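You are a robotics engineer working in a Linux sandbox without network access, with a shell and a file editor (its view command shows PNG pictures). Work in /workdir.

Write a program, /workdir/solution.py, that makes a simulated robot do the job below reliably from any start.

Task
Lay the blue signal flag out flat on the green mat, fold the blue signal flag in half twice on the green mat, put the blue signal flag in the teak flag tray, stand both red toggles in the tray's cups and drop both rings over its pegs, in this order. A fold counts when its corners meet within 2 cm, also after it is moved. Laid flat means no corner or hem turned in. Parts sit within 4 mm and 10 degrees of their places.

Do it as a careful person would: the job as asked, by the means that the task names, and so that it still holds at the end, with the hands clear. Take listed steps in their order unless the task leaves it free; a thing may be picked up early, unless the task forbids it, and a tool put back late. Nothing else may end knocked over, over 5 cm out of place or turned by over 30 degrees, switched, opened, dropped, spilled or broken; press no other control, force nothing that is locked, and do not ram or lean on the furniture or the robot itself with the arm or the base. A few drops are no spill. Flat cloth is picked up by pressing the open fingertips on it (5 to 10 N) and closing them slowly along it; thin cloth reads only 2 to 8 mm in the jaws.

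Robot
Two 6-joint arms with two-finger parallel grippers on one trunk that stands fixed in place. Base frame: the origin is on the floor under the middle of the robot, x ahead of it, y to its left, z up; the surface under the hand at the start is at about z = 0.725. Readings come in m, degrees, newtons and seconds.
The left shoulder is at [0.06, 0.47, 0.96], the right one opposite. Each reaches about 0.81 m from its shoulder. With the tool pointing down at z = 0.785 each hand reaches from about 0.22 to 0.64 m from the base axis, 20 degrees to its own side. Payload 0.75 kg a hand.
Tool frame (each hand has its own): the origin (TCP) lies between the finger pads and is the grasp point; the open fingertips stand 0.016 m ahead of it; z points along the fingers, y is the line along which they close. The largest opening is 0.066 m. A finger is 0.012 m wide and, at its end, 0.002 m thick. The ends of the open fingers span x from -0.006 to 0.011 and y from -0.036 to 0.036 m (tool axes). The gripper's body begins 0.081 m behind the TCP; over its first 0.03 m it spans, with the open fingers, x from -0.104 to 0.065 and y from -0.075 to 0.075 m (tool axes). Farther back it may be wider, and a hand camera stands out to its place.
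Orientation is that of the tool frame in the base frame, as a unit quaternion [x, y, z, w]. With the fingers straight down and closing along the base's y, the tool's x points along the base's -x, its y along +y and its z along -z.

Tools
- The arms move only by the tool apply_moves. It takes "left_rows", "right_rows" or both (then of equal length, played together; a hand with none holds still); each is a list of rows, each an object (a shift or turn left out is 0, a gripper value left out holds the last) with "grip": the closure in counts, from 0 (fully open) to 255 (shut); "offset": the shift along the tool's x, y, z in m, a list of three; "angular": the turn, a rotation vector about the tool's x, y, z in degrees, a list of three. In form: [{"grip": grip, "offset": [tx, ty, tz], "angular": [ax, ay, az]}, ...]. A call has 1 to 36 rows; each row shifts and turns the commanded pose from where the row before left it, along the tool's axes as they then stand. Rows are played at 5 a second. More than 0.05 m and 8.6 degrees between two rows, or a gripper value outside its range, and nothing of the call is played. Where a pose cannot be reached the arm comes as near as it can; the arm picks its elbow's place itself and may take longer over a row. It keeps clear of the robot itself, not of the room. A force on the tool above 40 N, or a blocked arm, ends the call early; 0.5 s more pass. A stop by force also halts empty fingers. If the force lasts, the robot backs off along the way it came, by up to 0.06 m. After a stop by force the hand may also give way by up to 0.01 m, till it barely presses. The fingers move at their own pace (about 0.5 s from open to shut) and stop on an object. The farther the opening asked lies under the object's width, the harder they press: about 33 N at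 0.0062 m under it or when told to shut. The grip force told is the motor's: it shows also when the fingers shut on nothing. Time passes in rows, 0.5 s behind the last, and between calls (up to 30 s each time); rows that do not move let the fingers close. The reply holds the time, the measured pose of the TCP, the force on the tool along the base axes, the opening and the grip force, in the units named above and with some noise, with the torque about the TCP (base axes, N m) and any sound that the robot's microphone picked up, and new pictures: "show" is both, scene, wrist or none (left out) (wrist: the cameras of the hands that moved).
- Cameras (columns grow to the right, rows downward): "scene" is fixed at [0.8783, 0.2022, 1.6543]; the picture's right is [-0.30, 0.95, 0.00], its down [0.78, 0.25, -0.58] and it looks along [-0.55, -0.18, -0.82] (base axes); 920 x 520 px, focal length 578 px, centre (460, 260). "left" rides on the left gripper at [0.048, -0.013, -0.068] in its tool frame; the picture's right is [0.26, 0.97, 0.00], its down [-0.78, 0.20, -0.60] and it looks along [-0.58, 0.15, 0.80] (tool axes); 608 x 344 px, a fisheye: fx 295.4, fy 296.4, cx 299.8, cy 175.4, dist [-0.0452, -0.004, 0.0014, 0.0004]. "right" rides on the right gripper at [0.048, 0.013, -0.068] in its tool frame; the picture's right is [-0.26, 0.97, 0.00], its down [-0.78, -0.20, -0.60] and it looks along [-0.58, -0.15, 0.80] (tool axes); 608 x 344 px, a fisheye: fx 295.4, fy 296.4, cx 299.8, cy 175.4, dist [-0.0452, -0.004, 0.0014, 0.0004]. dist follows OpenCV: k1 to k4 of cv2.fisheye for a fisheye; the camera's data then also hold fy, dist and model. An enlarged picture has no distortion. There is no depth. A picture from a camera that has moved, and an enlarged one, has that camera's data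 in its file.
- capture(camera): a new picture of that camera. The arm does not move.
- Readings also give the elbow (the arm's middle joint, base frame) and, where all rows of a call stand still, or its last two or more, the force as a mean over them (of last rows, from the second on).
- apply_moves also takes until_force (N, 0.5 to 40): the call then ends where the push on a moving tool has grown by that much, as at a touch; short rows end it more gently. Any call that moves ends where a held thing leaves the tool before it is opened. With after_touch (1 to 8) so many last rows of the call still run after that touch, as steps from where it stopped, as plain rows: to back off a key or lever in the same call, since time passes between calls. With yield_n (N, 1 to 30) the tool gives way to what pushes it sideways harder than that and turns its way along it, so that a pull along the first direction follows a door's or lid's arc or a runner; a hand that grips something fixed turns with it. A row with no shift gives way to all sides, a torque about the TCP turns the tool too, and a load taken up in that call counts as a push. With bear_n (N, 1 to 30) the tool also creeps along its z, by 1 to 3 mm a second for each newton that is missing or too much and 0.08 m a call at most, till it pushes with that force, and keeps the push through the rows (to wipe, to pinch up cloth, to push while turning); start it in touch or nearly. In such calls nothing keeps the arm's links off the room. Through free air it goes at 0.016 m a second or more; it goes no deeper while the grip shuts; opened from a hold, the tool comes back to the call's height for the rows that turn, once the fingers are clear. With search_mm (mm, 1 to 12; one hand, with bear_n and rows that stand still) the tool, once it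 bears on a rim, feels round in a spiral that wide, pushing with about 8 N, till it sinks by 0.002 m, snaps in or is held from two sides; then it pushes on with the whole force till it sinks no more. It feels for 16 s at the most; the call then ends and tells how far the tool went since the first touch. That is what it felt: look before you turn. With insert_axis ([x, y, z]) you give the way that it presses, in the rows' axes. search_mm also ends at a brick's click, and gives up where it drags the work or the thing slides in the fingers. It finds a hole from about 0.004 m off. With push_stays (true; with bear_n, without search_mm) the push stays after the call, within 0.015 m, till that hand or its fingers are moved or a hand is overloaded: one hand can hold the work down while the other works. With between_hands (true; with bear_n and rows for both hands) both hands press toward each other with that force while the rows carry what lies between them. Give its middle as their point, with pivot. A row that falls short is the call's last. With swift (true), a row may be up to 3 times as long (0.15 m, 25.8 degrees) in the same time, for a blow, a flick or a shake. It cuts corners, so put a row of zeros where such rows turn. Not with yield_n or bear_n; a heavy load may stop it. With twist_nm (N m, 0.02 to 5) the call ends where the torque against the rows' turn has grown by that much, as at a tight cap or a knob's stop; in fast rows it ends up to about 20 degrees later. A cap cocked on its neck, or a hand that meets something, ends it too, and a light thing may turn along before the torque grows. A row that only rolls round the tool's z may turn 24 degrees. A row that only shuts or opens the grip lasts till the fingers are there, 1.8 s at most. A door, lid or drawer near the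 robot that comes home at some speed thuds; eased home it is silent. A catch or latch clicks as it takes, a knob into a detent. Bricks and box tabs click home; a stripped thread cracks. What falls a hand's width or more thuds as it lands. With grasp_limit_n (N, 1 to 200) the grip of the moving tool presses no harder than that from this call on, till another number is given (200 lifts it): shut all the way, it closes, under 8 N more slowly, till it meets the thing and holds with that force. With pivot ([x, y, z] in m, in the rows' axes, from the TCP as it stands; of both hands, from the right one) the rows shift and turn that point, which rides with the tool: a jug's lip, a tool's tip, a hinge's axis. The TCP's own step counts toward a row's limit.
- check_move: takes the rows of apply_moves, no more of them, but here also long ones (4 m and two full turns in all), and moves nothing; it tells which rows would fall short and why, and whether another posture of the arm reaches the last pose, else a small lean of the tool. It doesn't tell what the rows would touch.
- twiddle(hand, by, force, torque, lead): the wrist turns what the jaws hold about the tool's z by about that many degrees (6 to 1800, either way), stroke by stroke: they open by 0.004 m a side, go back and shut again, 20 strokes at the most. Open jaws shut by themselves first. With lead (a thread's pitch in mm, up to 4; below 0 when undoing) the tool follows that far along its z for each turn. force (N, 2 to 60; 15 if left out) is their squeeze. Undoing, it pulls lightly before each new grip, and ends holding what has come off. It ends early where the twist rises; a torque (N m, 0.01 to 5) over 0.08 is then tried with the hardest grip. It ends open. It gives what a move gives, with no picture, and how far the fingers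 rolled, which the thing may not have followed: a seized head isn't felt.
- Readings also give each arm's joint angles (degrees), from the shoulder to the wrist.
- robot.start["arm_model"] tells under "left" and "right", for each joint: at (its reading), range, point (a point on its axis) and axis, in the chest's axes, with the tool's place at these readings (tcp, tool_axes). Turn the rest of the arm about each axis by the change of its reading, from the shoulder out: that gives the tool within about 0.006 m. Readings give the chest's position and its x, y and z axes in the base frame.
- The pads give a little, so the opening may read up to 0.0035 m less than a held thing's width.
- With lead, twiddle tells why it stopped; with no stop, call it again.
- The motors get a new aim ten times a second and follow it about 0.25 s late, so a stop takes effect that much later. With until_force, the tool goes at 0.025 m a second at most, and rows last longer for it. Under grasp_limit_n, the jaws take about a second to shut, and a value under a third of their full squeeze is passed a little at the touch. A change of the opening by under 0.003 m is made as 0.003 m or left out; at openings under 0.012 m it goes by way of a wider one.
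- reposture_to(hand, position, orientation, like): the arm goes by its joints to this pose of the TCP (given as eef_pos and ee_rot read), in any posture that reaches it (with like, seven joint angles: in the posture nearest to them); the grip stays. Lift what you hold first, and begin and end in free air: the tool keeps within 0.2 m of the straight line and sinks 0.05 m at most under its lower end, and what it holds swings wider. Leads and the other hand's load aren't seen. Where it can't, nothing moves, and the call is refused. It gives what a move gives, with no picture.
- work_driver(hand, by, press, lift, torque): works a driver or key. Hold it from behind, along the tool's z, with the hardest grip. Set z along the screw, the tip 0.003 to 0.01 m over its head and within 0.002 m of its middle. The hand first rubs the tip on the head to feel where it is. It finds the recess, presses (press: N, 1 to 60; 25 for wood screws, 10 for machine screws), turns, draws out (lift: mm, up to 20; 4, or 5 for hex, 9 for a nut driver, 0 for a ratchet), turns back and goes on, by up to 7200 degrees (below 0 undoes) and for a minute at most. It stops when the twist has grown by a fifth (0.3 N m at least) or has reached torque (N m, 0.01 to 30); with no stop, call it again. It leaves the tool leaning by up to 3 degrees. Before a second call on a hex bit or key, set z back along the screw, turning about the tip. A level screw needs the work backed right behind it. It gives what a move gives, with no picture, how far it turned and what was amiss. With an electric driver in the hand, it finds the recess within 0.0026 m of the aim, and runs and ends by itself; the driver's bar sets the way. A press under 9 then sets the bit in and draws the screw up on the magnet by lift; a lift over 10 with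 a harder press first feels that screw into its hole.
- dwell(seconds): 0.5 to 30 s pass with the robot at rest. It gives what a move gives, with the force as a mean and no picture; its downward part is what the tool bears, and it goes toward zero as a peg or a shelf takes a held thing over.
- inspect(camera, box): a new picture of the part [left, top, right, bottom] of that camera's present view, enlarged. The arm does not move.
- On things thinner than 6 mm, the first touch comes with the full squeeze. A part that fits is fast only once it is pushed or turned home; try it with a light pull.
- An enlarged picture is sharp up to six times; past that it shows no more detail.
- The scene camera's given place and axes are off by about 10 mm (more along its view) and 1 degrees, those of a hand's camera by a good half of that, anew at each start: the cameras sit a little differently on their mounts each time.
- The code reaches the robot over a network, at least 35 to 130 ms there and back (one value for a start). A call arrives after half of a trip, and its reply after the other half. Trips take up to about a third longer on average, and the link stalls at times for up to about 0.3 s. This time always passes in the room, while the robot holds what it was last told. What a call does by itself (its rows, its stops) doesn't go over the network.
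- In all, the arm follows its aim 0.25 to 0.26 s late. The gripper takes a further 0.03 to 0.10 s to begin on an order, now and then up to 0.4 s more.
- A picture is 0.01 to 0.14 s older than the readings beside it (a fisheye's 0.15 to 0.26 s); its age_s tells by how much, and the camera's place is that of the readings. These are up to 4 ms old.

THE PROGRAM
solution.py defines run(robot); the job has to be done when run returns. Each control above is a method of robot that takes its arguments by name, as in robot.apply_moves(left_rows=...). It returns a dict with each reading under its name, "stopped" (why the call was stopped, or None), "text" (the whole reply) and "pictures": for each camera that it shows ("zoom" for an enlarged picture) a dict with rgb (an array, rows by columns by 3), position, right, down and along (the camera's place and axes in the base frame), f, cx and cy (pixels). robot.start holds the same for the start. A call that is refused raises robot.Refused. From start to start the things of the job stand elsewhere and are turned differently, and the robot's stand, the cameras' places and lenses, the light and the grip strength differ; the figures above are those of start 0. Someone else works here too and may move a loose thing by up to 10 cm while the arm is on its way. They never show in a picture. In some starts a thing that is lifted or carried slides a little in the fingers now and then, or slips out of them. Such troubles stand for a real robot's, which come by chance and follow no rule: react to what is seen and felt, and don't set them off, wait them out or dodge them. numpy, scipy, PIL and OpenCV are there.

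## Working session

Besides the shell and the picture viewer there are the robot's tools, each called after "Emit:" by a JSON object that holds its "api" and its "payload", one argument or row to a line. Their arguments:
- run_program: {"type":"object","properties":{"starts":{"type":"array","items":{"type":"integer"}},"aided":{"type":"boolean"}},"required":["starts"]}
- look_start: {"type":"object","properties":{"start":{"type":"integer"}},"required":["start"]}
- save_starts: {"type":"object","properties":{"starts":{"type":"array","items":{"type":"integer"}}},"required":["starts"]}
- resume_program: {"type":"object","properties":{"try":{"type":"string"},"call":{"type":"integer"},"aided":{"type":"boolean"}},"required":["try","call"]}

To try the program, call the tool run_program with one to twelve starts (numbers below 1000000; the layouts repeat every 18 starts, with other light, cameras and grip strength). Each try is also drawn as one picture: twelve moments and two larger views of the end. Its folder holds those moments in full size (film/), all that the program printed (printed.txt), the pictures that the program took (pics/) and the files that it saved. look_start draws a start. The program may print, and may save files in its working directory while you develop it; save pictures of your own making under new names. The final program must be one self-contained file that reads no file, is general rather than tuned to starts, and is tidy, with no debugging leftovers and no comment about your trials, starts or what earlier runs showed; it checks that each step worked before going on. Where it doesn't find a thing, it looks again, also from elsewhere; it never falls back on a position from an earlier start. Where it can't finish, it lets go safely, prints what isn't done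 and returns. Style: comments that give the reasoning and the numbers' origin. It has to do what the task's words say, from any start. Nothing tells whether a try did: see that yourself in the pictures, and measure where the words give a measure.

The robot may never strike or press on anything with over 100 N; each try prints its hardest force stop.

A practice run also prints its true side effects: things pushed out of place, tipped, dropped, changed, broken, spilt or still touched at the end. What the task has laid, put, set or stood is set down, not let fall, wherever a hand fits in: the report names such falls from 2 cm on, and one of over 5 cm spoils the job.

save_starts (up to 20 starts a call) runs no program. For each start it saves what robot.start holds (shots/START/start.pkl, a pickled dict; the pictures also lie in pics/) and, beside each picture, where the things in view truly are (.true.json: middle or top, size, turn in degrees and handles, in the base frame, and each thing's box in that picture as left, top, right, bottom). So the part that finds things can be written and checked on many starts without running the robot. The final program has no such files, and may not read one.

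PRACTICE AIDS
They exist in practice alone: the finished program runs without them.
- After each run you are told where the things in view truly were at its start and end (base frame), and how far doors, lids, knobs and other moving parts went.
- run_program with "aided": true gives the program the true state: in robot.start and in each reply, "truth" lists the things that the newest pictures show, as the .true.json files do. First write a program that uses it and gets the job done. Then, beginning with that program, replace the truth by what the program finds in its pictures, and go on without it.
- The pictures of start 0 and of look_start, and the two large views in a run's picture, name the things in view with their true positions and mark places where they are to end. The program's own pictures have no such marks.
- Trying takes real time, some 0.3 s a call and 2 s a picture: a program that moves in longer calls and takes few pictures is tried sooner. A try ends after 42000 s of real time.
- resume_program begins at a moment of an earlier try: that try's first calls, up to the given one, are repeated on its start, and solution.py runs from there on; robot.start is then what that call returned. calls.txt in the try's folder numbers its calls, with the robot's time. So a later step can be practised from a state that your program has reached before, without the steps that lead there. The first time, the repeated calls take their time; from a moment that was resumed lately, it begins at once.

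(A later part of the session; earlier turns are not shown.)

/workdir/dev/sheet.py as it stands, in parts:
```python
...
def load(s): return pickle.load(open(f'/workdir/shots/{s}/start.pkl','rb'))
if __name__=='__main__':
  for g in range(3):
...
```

View /workdir/dev/sheet0.png

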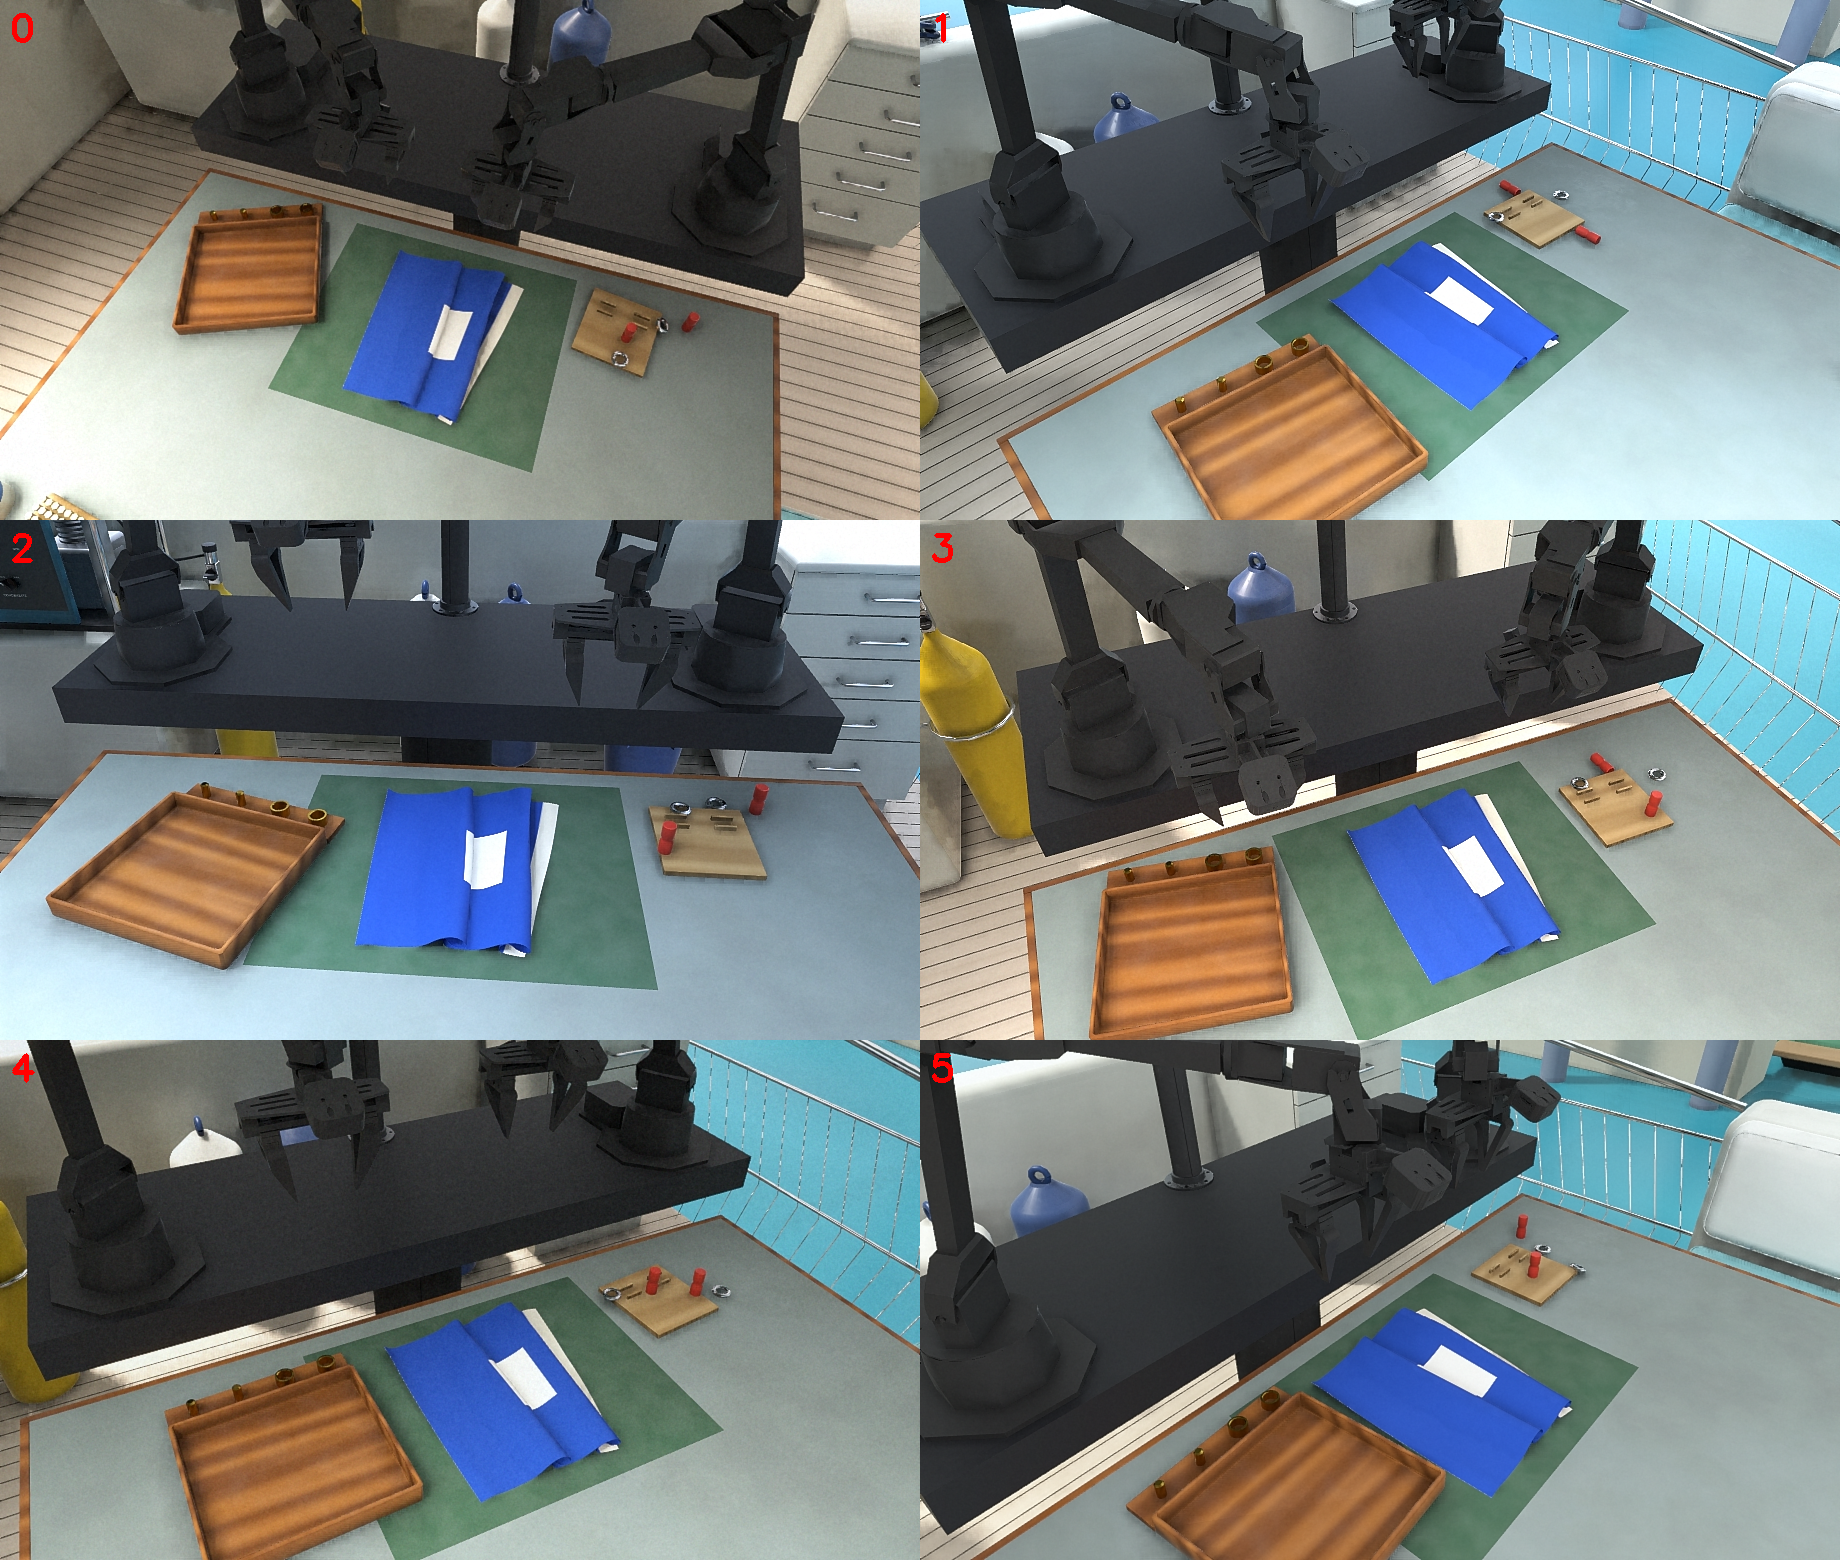

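View /workdir/dev/sheet1.png

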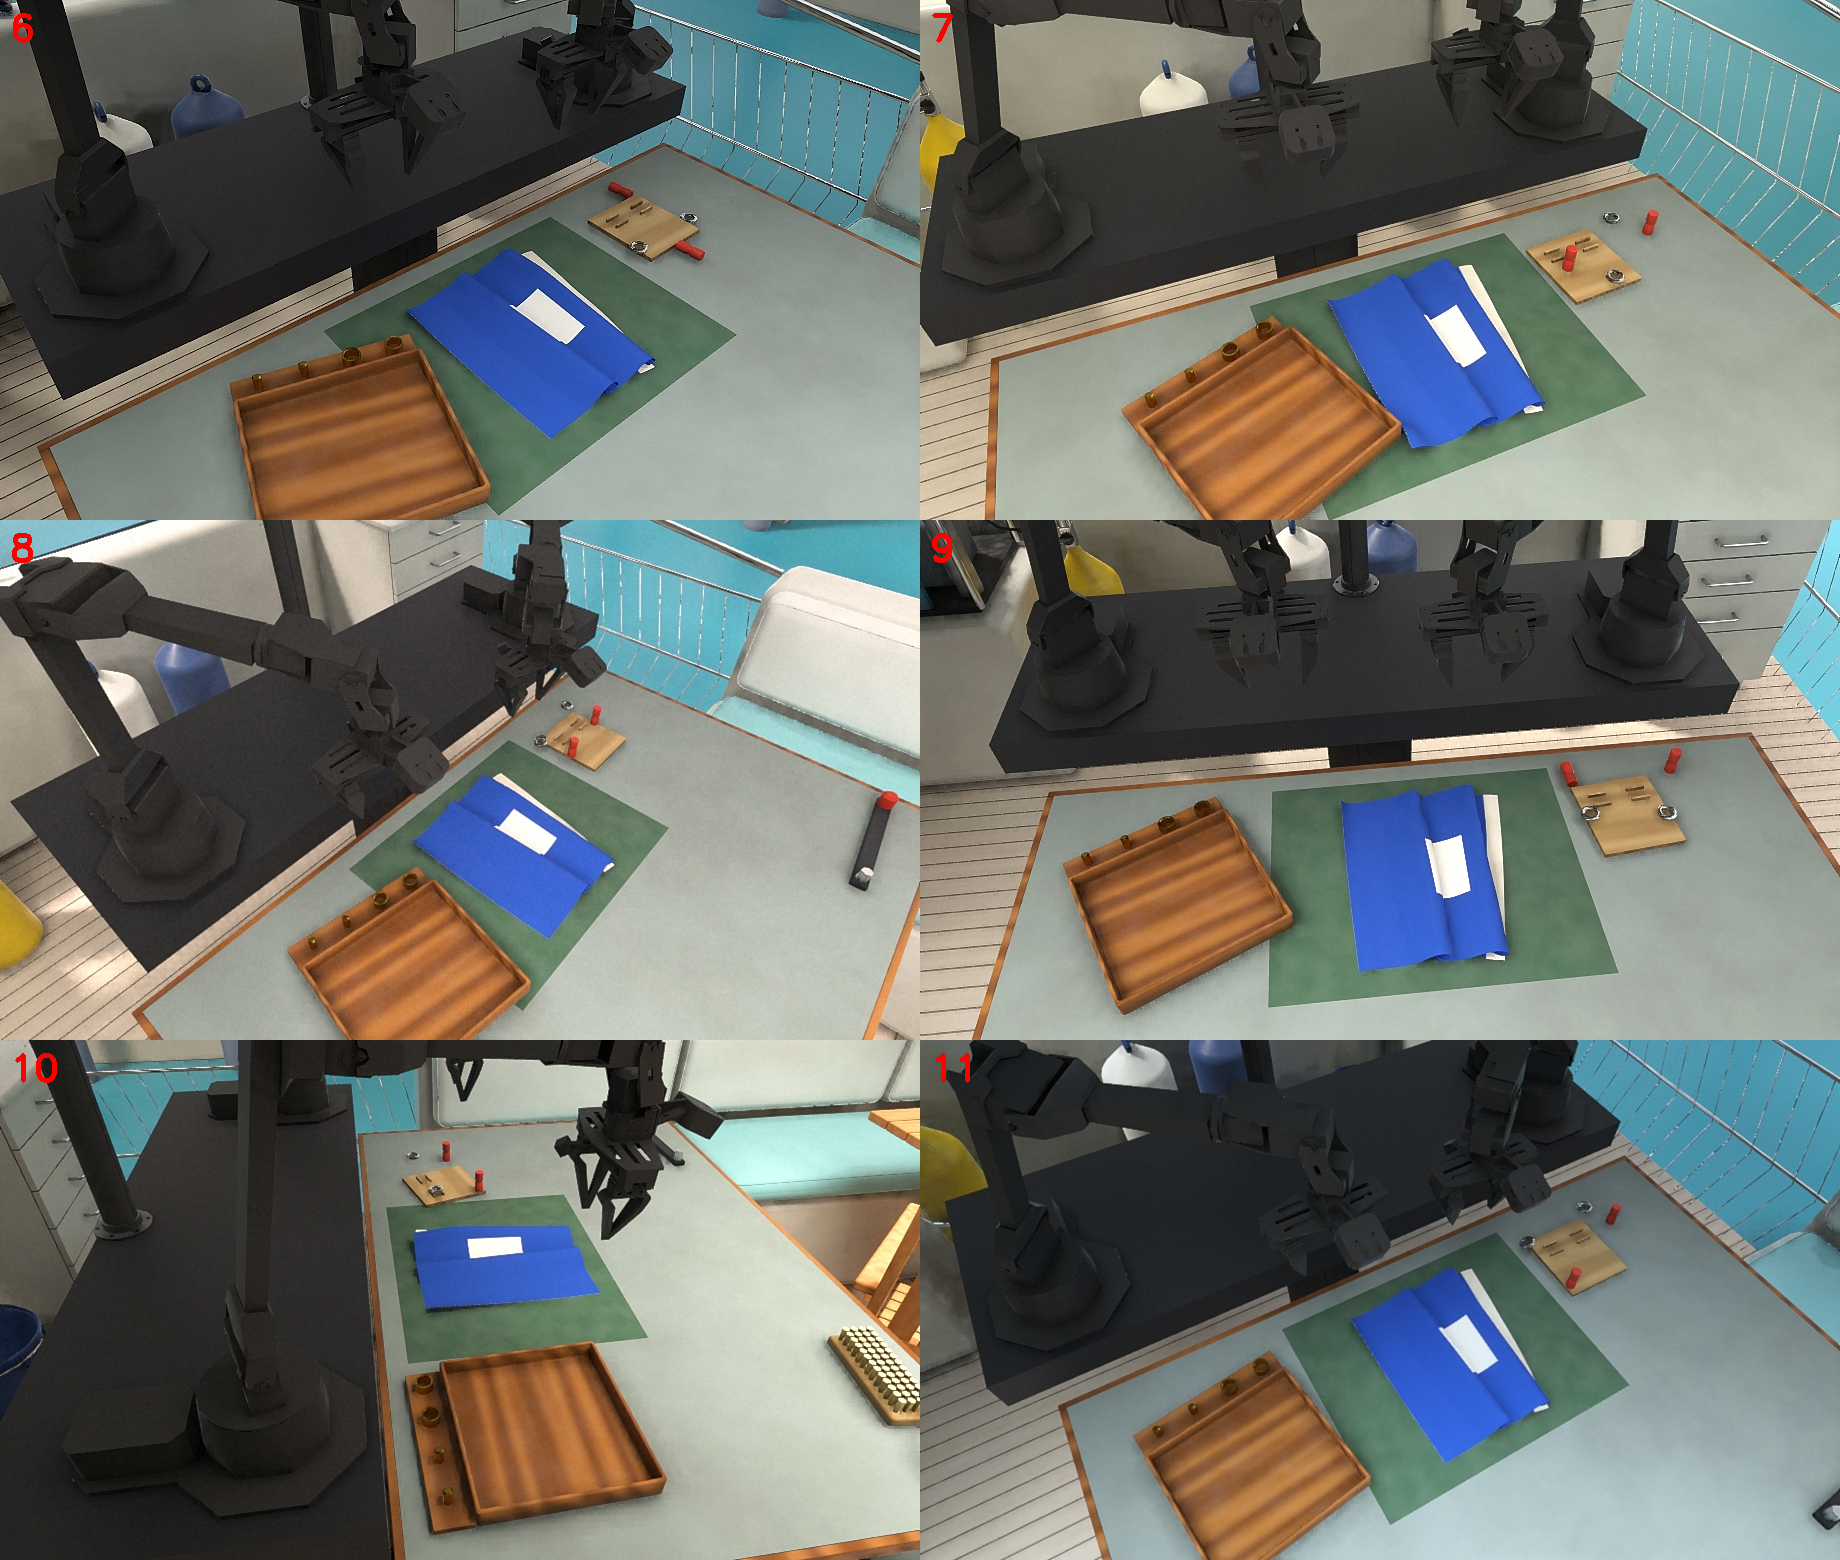

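View /workdir/dev/sheet2.png

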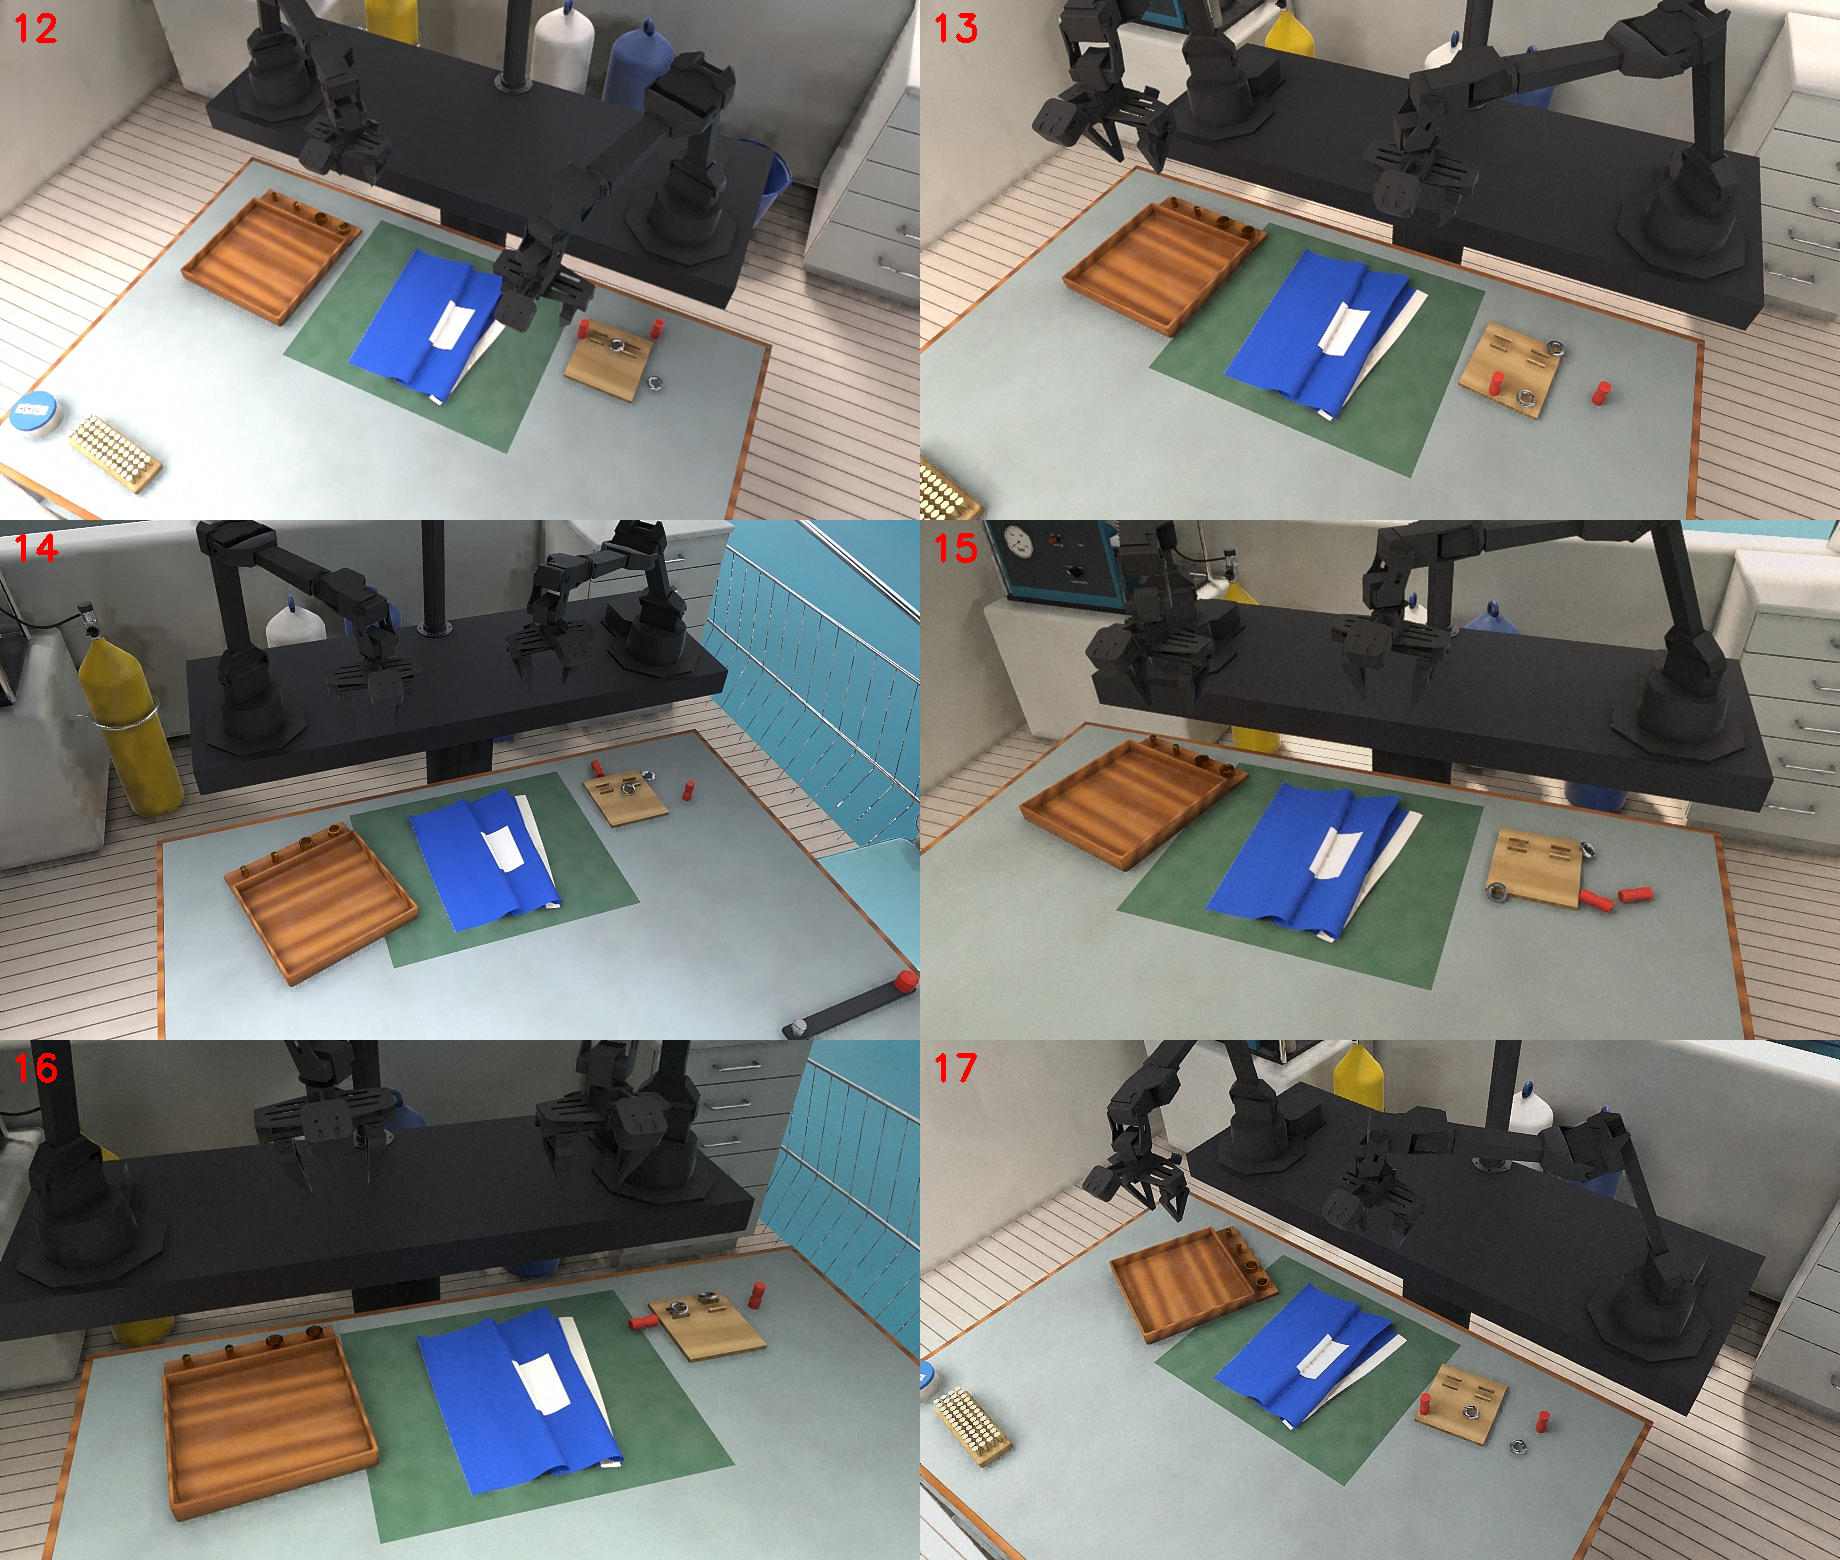

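```bash
cd /workdir; cat > solution.py <<'E'
import numpy as np, pickle, time, os
from scipy.spatial.transform import Rotation as Rot
def pose(r,h): return np.array(r[h+'_eef_pos']), Rot.from_quat(r[h+'_ee_rot'])
def rows_to(p0,R0,p1,R1,grip=None,step=0.03,ang=6):
    rv=(R0.inv()*R1).as_rotvec()
    n=int(max(1,np.ceil(np.linalg.norm(p1-p0)/step),np.ceil(np.degrees(np.linalg.norm(rv))/ang)))
    out=[];R=R0
    for i in range(n):
        d={'offset':R.inv().apply((p1-p0)/n).tolist(),'angular':np.degrees(rv/n).tolist()}
        if grip is not None: d['grip']=grip
        out.append(d);R=R*Rot.from_rotvec(rv/n)
    return out
def run(robot):
    log=[]
    r=robot.start; print(os.getcwd(), [k for k in dir(robot) if not k.startswith('_')])
    print(r.keys())
    cmd={h:pose(r,h) for h in('left','right')}
    D=Rot.from_quat([0,1,0,0])
    def go(h,p,R=D,show='none',**k):
        p=np.array(p,float)
        rows=rows_to(*cmd[h],p,R,**k)
        r=robot.apply_moves(**{h+'_rows':rows},show=show)
        cmd[h]=(p,R)
        q,Q=pose(r,h)
        print(h,'t',r['t'],'n',len(rows),'err',np.round((q-p)*1000,1),np.round(np.degrees((Q*R.inv()).as_rotvec()),2),'F',r[h+'_ft_force'],r['stopped'])
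        log.append(r)
        return r
    r=go('left',[0.30,0.36,0.92],show='wrist'); print(r['text']); print(r.keys())
    r=go('left',[0.30,0.36,0.92])
    r=go('left',[0.30,0.36,0.92])
    r=go('left',[0.33,0.34,0.82],show='wrist')
    r=robot.inspect(camera='left',box=[200,0,420,140]); print(r['text']); log.append(r)
    r=go('left',[0.33,0.34,0.82],grip=128,show='wrist')
    r=go('left',[0.33,0.34,0.82],grip=255,show='wrist')
    r=go('left',[0.33,0.34,0.90],grip=0)
    r=go('right',[0.27,-0.40,0.90],show='wrist')
    r=go('right',[0.27,-0.40,0.81],show='wrist')
    r=robot.inspect(camera='right',box=[100,0,500,225]); log.append(r)
    r=robot.inspect(camera='scene',box=[190,180,345,267]); log.append(r);print(r['text'])
    r=robot.inspect(camera='scene',box=[560,280,715,380]); log.append(r)
    r=robot.inspect(camera='scene',box=[320,230,560,440]); log.append(r)
    r=robot.check_move(left_rows=[{'offset':[-0.3,-0.3,0.15]}]); print(r)
    r=robot.dwell(seconds=1); print(r['text'])
    pickle.dump(log,open('log.pkl','wb'))
E
```

```text
(no output)
```

Emit:
{"api": "run_program", "payload": {
  "starts": [0],
  "aided": true
}}

```text
start 0: the program ran to its end; ended at 14 s after 16 calls; force stops 0; side effects: none; picture: runs/002_start0/film.png
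truly, at the start (base frame, m): blue signal flag middle [0.416, 0.02, 0.732], its own corners [[0.277, 0.141, 0.725], [0.268, -0.113, 0.736], [0.568, -0.105, 0.725], [0.572, 0.09, 0.727]], 63% lying open; green mat top [0.415, 0.005, 0.725], turned -90.0 degrees; teak flag tray inside top [0.408, -0.359, 0.731], turned -66.0 degrees; teak flag tray middle [0.385, -0.369, 0.741], turned -66.0 degrees; flag toggle middle [0.268, 0.445, 0.747], turned 27.0 degrees; halyard ring middle [0.282, 0.4, 0.735], turned -65.0 degrees; flag toggle middle [0.329, 0.341, 0.756], turned -42.0 degrees; halyard ring middle [0.374, 0.336, 0.737], turned -177.0 degrees; toggle board middle [0.314, 0.325, 0.733], turned -98.0 degrees
truly, at the end (base frame, m): blue signal flag middle [0.416, 0.02, 0.732], its own corners [[0.277, 0.141, 0.725], [0.268, -0.113, 0.736], [0.568, -0.105, 0.725], [0.572, 0.09, 0.727]], 63% lying open; green mat top [0.415, 0.005, 0.725], turned -90.0 degrees; teak flag tray inside top [0.408, -0.359, 0.731], turned -66.0 degrees; teak flag tray middle [0.385, -0.369, 0.741], turned -66.0 degrees; flag toggle middle [0.268, 0.445, 0.747], turned 27.0 degrees; halyard ring middle [0.282, 0.4, 0.735], turned -65.0 degrees; flag toggle middle [0.329, 0.341, 0.756], turned -42.0 degrees; halyard ring middle [0.374, 0.336, 0.737], turned -177.0 degrees; toggle board middle [0.314, 0.325, 0.733], turned -98.0 degrees
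 1 (row 1: joint 2 at its end (1 is at the shoulder); short by 0.119 m and 0.0 degrees; no clear posture reaches the last pose from here)', 'left hand would fall short': 'row 1 (row 1: joint 2 at its end (1 is at the shoulder); short by 0.119 m and 0.0 degrees; no clear posture reaches the last pose from here)', 'truth': [{'name': 'blue signal flag', 'centre': [0.416, 0.02, 0.732], 'corners': [[0.566, 0.097, 0.725], [0.277, 0.141, 0.725], [0.268, -0.113, 0.736], [0.568, -0.105, 0.725]], 'top_z': 0.755, 'own_corners': [[0.277, 0.141, 0.725], [0.268, -0.113, 0.736], [0.568, -0.105, 0.725], [0.572, 0.09, 0.727]], 'lies_open': 0.63}, {'name': 'green mat', 'top': [0.415, 0.005, 0.725], 'size': [0.46, 0.38], 'yaw': -90.0}, {'name': 'teak flag tray inside', 'top': [0.408, -0.359, 0.731], 'size': [0.238, 0.223], 'yaw': -66.0}, {'name': 'teak flag tray', 'centre': [0.385, -0.369, 0.741], 'size': [0.25, 0.285, 0.032], 'yaw': -66.0, 'tilt': 0, 'foot_top_z': [0.725, 0.757]}, {'name': 'flag toggle', 'centre': [0.268, 0.445, 0.747], 'size': [0.018, 0.018, 0.045], 'yaw': 27.0, 'tilt': 0, 'foot_top_z': [0.725, 0.77]}, {'name': 'halyard ring', 'centre': [0.282, 0.4, 0.735], 'size': [0.03, 0.03, 0.007], 'yaw': -65.0, 'tilt': 32, 'foot_top_z': [0.721, 0.749]}, {'name': 'flag toggle', 'centre': [0.329, 0.341, 0.756], 'size': [0.018, 0.018, 0.045], 'yaw': -42.0, 'tilt': 0, 'foot_top_z': [0.734, 0.779]}, {'name': 'halyard ring', 'centre': [0.374, 0.336, 0.737], 'size': [0.03, 0.03, 0.007], 'yaw': -177.0, 'tilt': 0, 'foot_top_z': [0.734, 0.741]}, {'name': 'toggle board', 'centre': [0.314, 0.325, 0.733], 'size': [0.13, 0.14, 0.016], 'yaw': -98.0, 'tilt': 0, 'foot_top_z': [0.725, 0.741]}], 'pictures': {}}
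t: 14.2
left_eef_pos: [0.328, 0.3402, 0.8945]
left_ee_rot: [-0.001, 1.0, 0.001, -0.007]
left_ft_force: [1.1, 0.1, -2.8]
left_mean force: [0.77, -0.14, -2.91]
left_wrist_torque: [-0.06, -0.07, -0.04]
left_grip_width: 0.0659
left_grasp_force: 0.1
left_joint angles: [25.7, -1.5, 0.0, 125.4, 0.4, 57.0, 25.5]
left_elbow: [0.1061, 0.4481, 1.2611]
right_eef_pos: [0.2741, -0.3958, 0.8152]
right_ee_rot: [-0.001, 1.0, 0.007, 0.005]
right_ft_force: [0.2, -0.1, 2.8]
right_mean force: [0.96, 0.73, 2.89]
right_wrist_torque: [-0.06, 0.13, 0.0]
right_grip_width: 0.0659
right_grasp_force: 0.0
right_joint angles: [18.6, -1.3, 0.0, 146.6, 0.9, 33.9, 17.7]
right_elbow: [0.1101, -0.4531, 1.261]
chest position: [-0.0001, -0.0001, 0.9601]
chest axes: [[1.0, 0.0, 0.0], [0.0, 1.0, 0.0], [0.0, 0.0, 1.0]]
```

```bash
cd /workdir; ls -R runs/002_start0 | head -70; cut -c1-260 runs/002_start0/printed.txt | grep -v -e '^chest' -e elbow | head -90; cat runs/002_start0/calls.txt | cut -c1-200
```

```text
runs/002_start0:
calls.txt
film
film.png
log.pkl
pics
printed.txt
solution.py

runs/002_start0/film:
00_0s.png
01_0s.png
02_5s.png
03_5s.png
04_5s.png
05_5s.png
06_11s.png
07_11s.png
08_11s.png
09_11s.png
10_14s.png
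11_14s.png

runs/002_start0/pics:
000_left.json
000_left.png
000_right.json
000_right.png
000_scene.json
000_scene.png
001_left.json
001_left.png
004_left.json
004_left.png
006_zoom.json
006_zoom.png
007_left.json
007_left.png
008_left.json
008_left.png
010_right.json
010_right.png
012_right.json
012_right.png
013_zoom.json
013_zoom.png
014_zoom.json
014_zoom.png
015_zoom.json
015_zoom.png
016_zoom.json
016_zoom.png
/workdir/runs/002_start0 ['Refused', 'start']
left t 2.4 n 9 err [-0.9 -3.3 -2. ] [0.   0.69 0.11] F [4.5, -2.8, 0.8] None
t: 2.4
left_eef_pos: [0.2991, 0.3567, 0.918]
left_ee_rot: [-0.001, 1.0, 0.0, -0.006]
left_ft_force: [4.5, -2.8, 0.8]
left_wrist_torque: [0.02, 0.1, 0.04]
left_grip_width: 0.0659
left_grasp_force: 0.1
left_joint angles: [25.1, -10.1, 0.0, 129.7, 0.4, 61.0, 24.9]
right_eef_pos: [0.3274, -0.1339, 1.008]
right_ee_rot: [0.0, 1.0, -0.004, -0.003]
right_ft_force: [-0.7, -0.9, -0.3]
right_wrist_torque: [0.08, 0.05, 0.01]
right_grip_width: 0.0659
right_grasp_force: 0.0
right_joint angles: [51.5, 14.6, 0.0, 80.8, 0.0, 85.3, 51.4]
left joints allow a turn about the tool's z of: [200.0, -150.0]
left t 3.2 n 1 err [-1.4 -2.1 -2.7] [0.   0.69 0.11] F [4.7, -1.5, -0.3] None
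left t 4.0 n 1 err [-1.5 -2.  -2.7] [0.   0.69 0.11] F [4.2, -2.4, -0.2] None
left t 5.3 n 4 err [-1.4  0.9  4. ] [-0.46 -0.34  0.11] F [-1.2, 1.6, 1.6] None
2.21 times; it has an f, cx and cy of its own
left t 6.4 n 1 err [-0.8  0.   2.8] [-0.46 -0.34  0.23] F [-1.4, 1.4, 2.1] None
left t 7.4 n 1 err [-0.7 -0.1  2.8] [-0.46 -0.46  0.11] F [-1.0, 1.0, 1.3] None
left t 8.5 n 3 err [-3.1  1.  -7.5] [0.11 1.03 0.23] F [0.3, 0.3, -3.8] None
right t 11.1 n 10 err [1.8 3.6 0.3] [0.23 0.69 0.23] F [5.0, 2.3, -0.4] None
right t 12.3 n 3 err [4.5 4.3 6.9] [ 0.8  -0.69  0.11] F [1.4, 1.7, 2.9] None
5.94 times; it has an f, cx and cy of its own
{'stopped': None, 'text': 'left hand would fall short: row 1 (row 1: joint 2 at its end (1 is at the shoulder); short by 0.119 m and 0.0 degrees; no clear posture reaches the last pose from here)', 'left hand would fall short': 'row 1 (row 1: joint 2 at its en
t: 14.2
left_eef_pos: [0.328, 0.3402, 0.8945]
left_ee_rot: [-0.001, 1.0, 0.001, -0.007]
left_ft_force: [1.1, 0.1, -2.8]
left_mean force: [0.77, -0.14, -2.91]
left_wrist_torque: [-0.06, -0.07, -0.04]
left_grip_width: 0.0659
left_grasp_force: 0.1
left_joint angles: [25.7, -1.5, 0.0, 125.4, 0.4, 57.0, 25.5]
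right_eef_pos: [0.2741, -0.3958, 0.8152]
right_ee_rot: [-0.001, 1.0, 0.007, 0.005]
right_ft_force: [0.2, -0.1, 2.8]
right_mean force: [0.96, 0.73, 2.89]
right_wrist_torque: [-0.06, 0.13, 0.0]
right_grip_width: 0.0659
right_grasp_force: 0.0
right_joint angles: [18.6, -1.3, 0.0, 146.6, 0.9, 33.9, 17.7]
1 2.4 s apply_moves
2 3.2 s apply_moves
3 4.0 s apply_moves
4 5.3 s apply_moves
5 5.4 s inspect
6 6.4 s apply_moves
7 7.4 s apply_moves
8 8.5 s apply_moves
9 11.1 s apply_moves
10 12.3 s apply_moves
11 12.3 s inspect
12 12.4 s inspect
13 12.5 s inspect
14 12.6 s inspect
15 12.7 s check_move
16 14.2 s dwell
```

```bash
cd /workdir; cat > dev/mont.py <<'E'
import sys, cv2, numpy as np
def mont(ims, cols=2, w=None, out='/workdir/dev/m.png', labels=None):
    ims=[cv2.imread(i) if isinstance(i,str) else i for i in ims]
    w=w or max(i.shape[1] for i in ims)
    ims=[cv2.resize(i,(w,int(i.shape[0]*w/i.shape[1])),interpolation=cv2.INTER_AREA if w<i.shape[1] else cv2.INTER_CUBIC) for i in ims]
    if labels:
        for i,l in zip(ims,labels): cv2.putText(i,str(l),(4,16),0,0.5,(0,0,0),3); cv2.putText(i,str(l),(4,16),0,0.5,(0,255,255),1)
    rows=[]
    for k in range(0,len(ims),cols):
        r=ims[k:k+cols]; h=max(i.shape[0] for i in r)
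        r=[np.pad(i,((0,h-i.shape[0]),(0,0),(0,0))) for i in r]
        r+= [np.zeros_like(r[0])]*(cols-len(r))
        rows.append(np.hstack(r))
    cv2.imwrite(out,np.vstack(rows))
if __name__=='__main__':
    import os
    mont(sys.argv[3:],int(sys.argv[1]),int(sys.argv[2]),labels=[os.path.basename(a)[:-4] for a in sys.argv[3:]])
E
P=runs/002_start0/pics; python3 dev/mont.py 3 608 $P/001_left.png $P/004_left.png $P/006_zoom.png $P/007_left.png $P/008_left.png $P/010_right.png $P/012_right.png $P/013_zoom.png $P/014_zoom.png $P/015_zoom.png $P/016_zoom.png; cat $P/006_zoom.json; echo; cat $P/004_left.json; python3 -c "
import cv2,glob
for f in sorted(glob.glob('$P/*zoom.png')): print(f,cv2.imread(f).shape)"
```

```text
{"position": [0.28, 0.3285, 0.8911], "right": [-0.2596, 0.9657, -0.0077], "down": [0.7728, 0.2125, 0.598], "along": [0.5792, 0.1492, -0.8015], "f": 654.1, "cx": 271.5, "cy": 587.7, "age_s": 0.216}
{"position": [0.2799, 0.3286, 0.8918], "right": [-0.2595, 0.9657, -0.0075], "down": [0.7733, 0.2124, 0.5974], "along": [0.5786, 0.1493, -0.8019], "f": 295.4, "cx": 299.8, "cy": 175.4, "fy": 296.4, "dist": [-0.0452, -0.004, 0.0014, 0.0004], "model": "fisheye", "age_s": 0.212}runs/002_start0/pics/006_zoom.png (608, 608, 3)
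runs/002_start0/pics/013_zoom.png (608, 608, 3)
runs/002_start0/pics/014_zoom.png (520, 920, 3)
runs/002_start0/pics/015_zoom.png (520, 920, 3)
runs/002_start0/pics/016_zoom.png (520, 920, 3)
```

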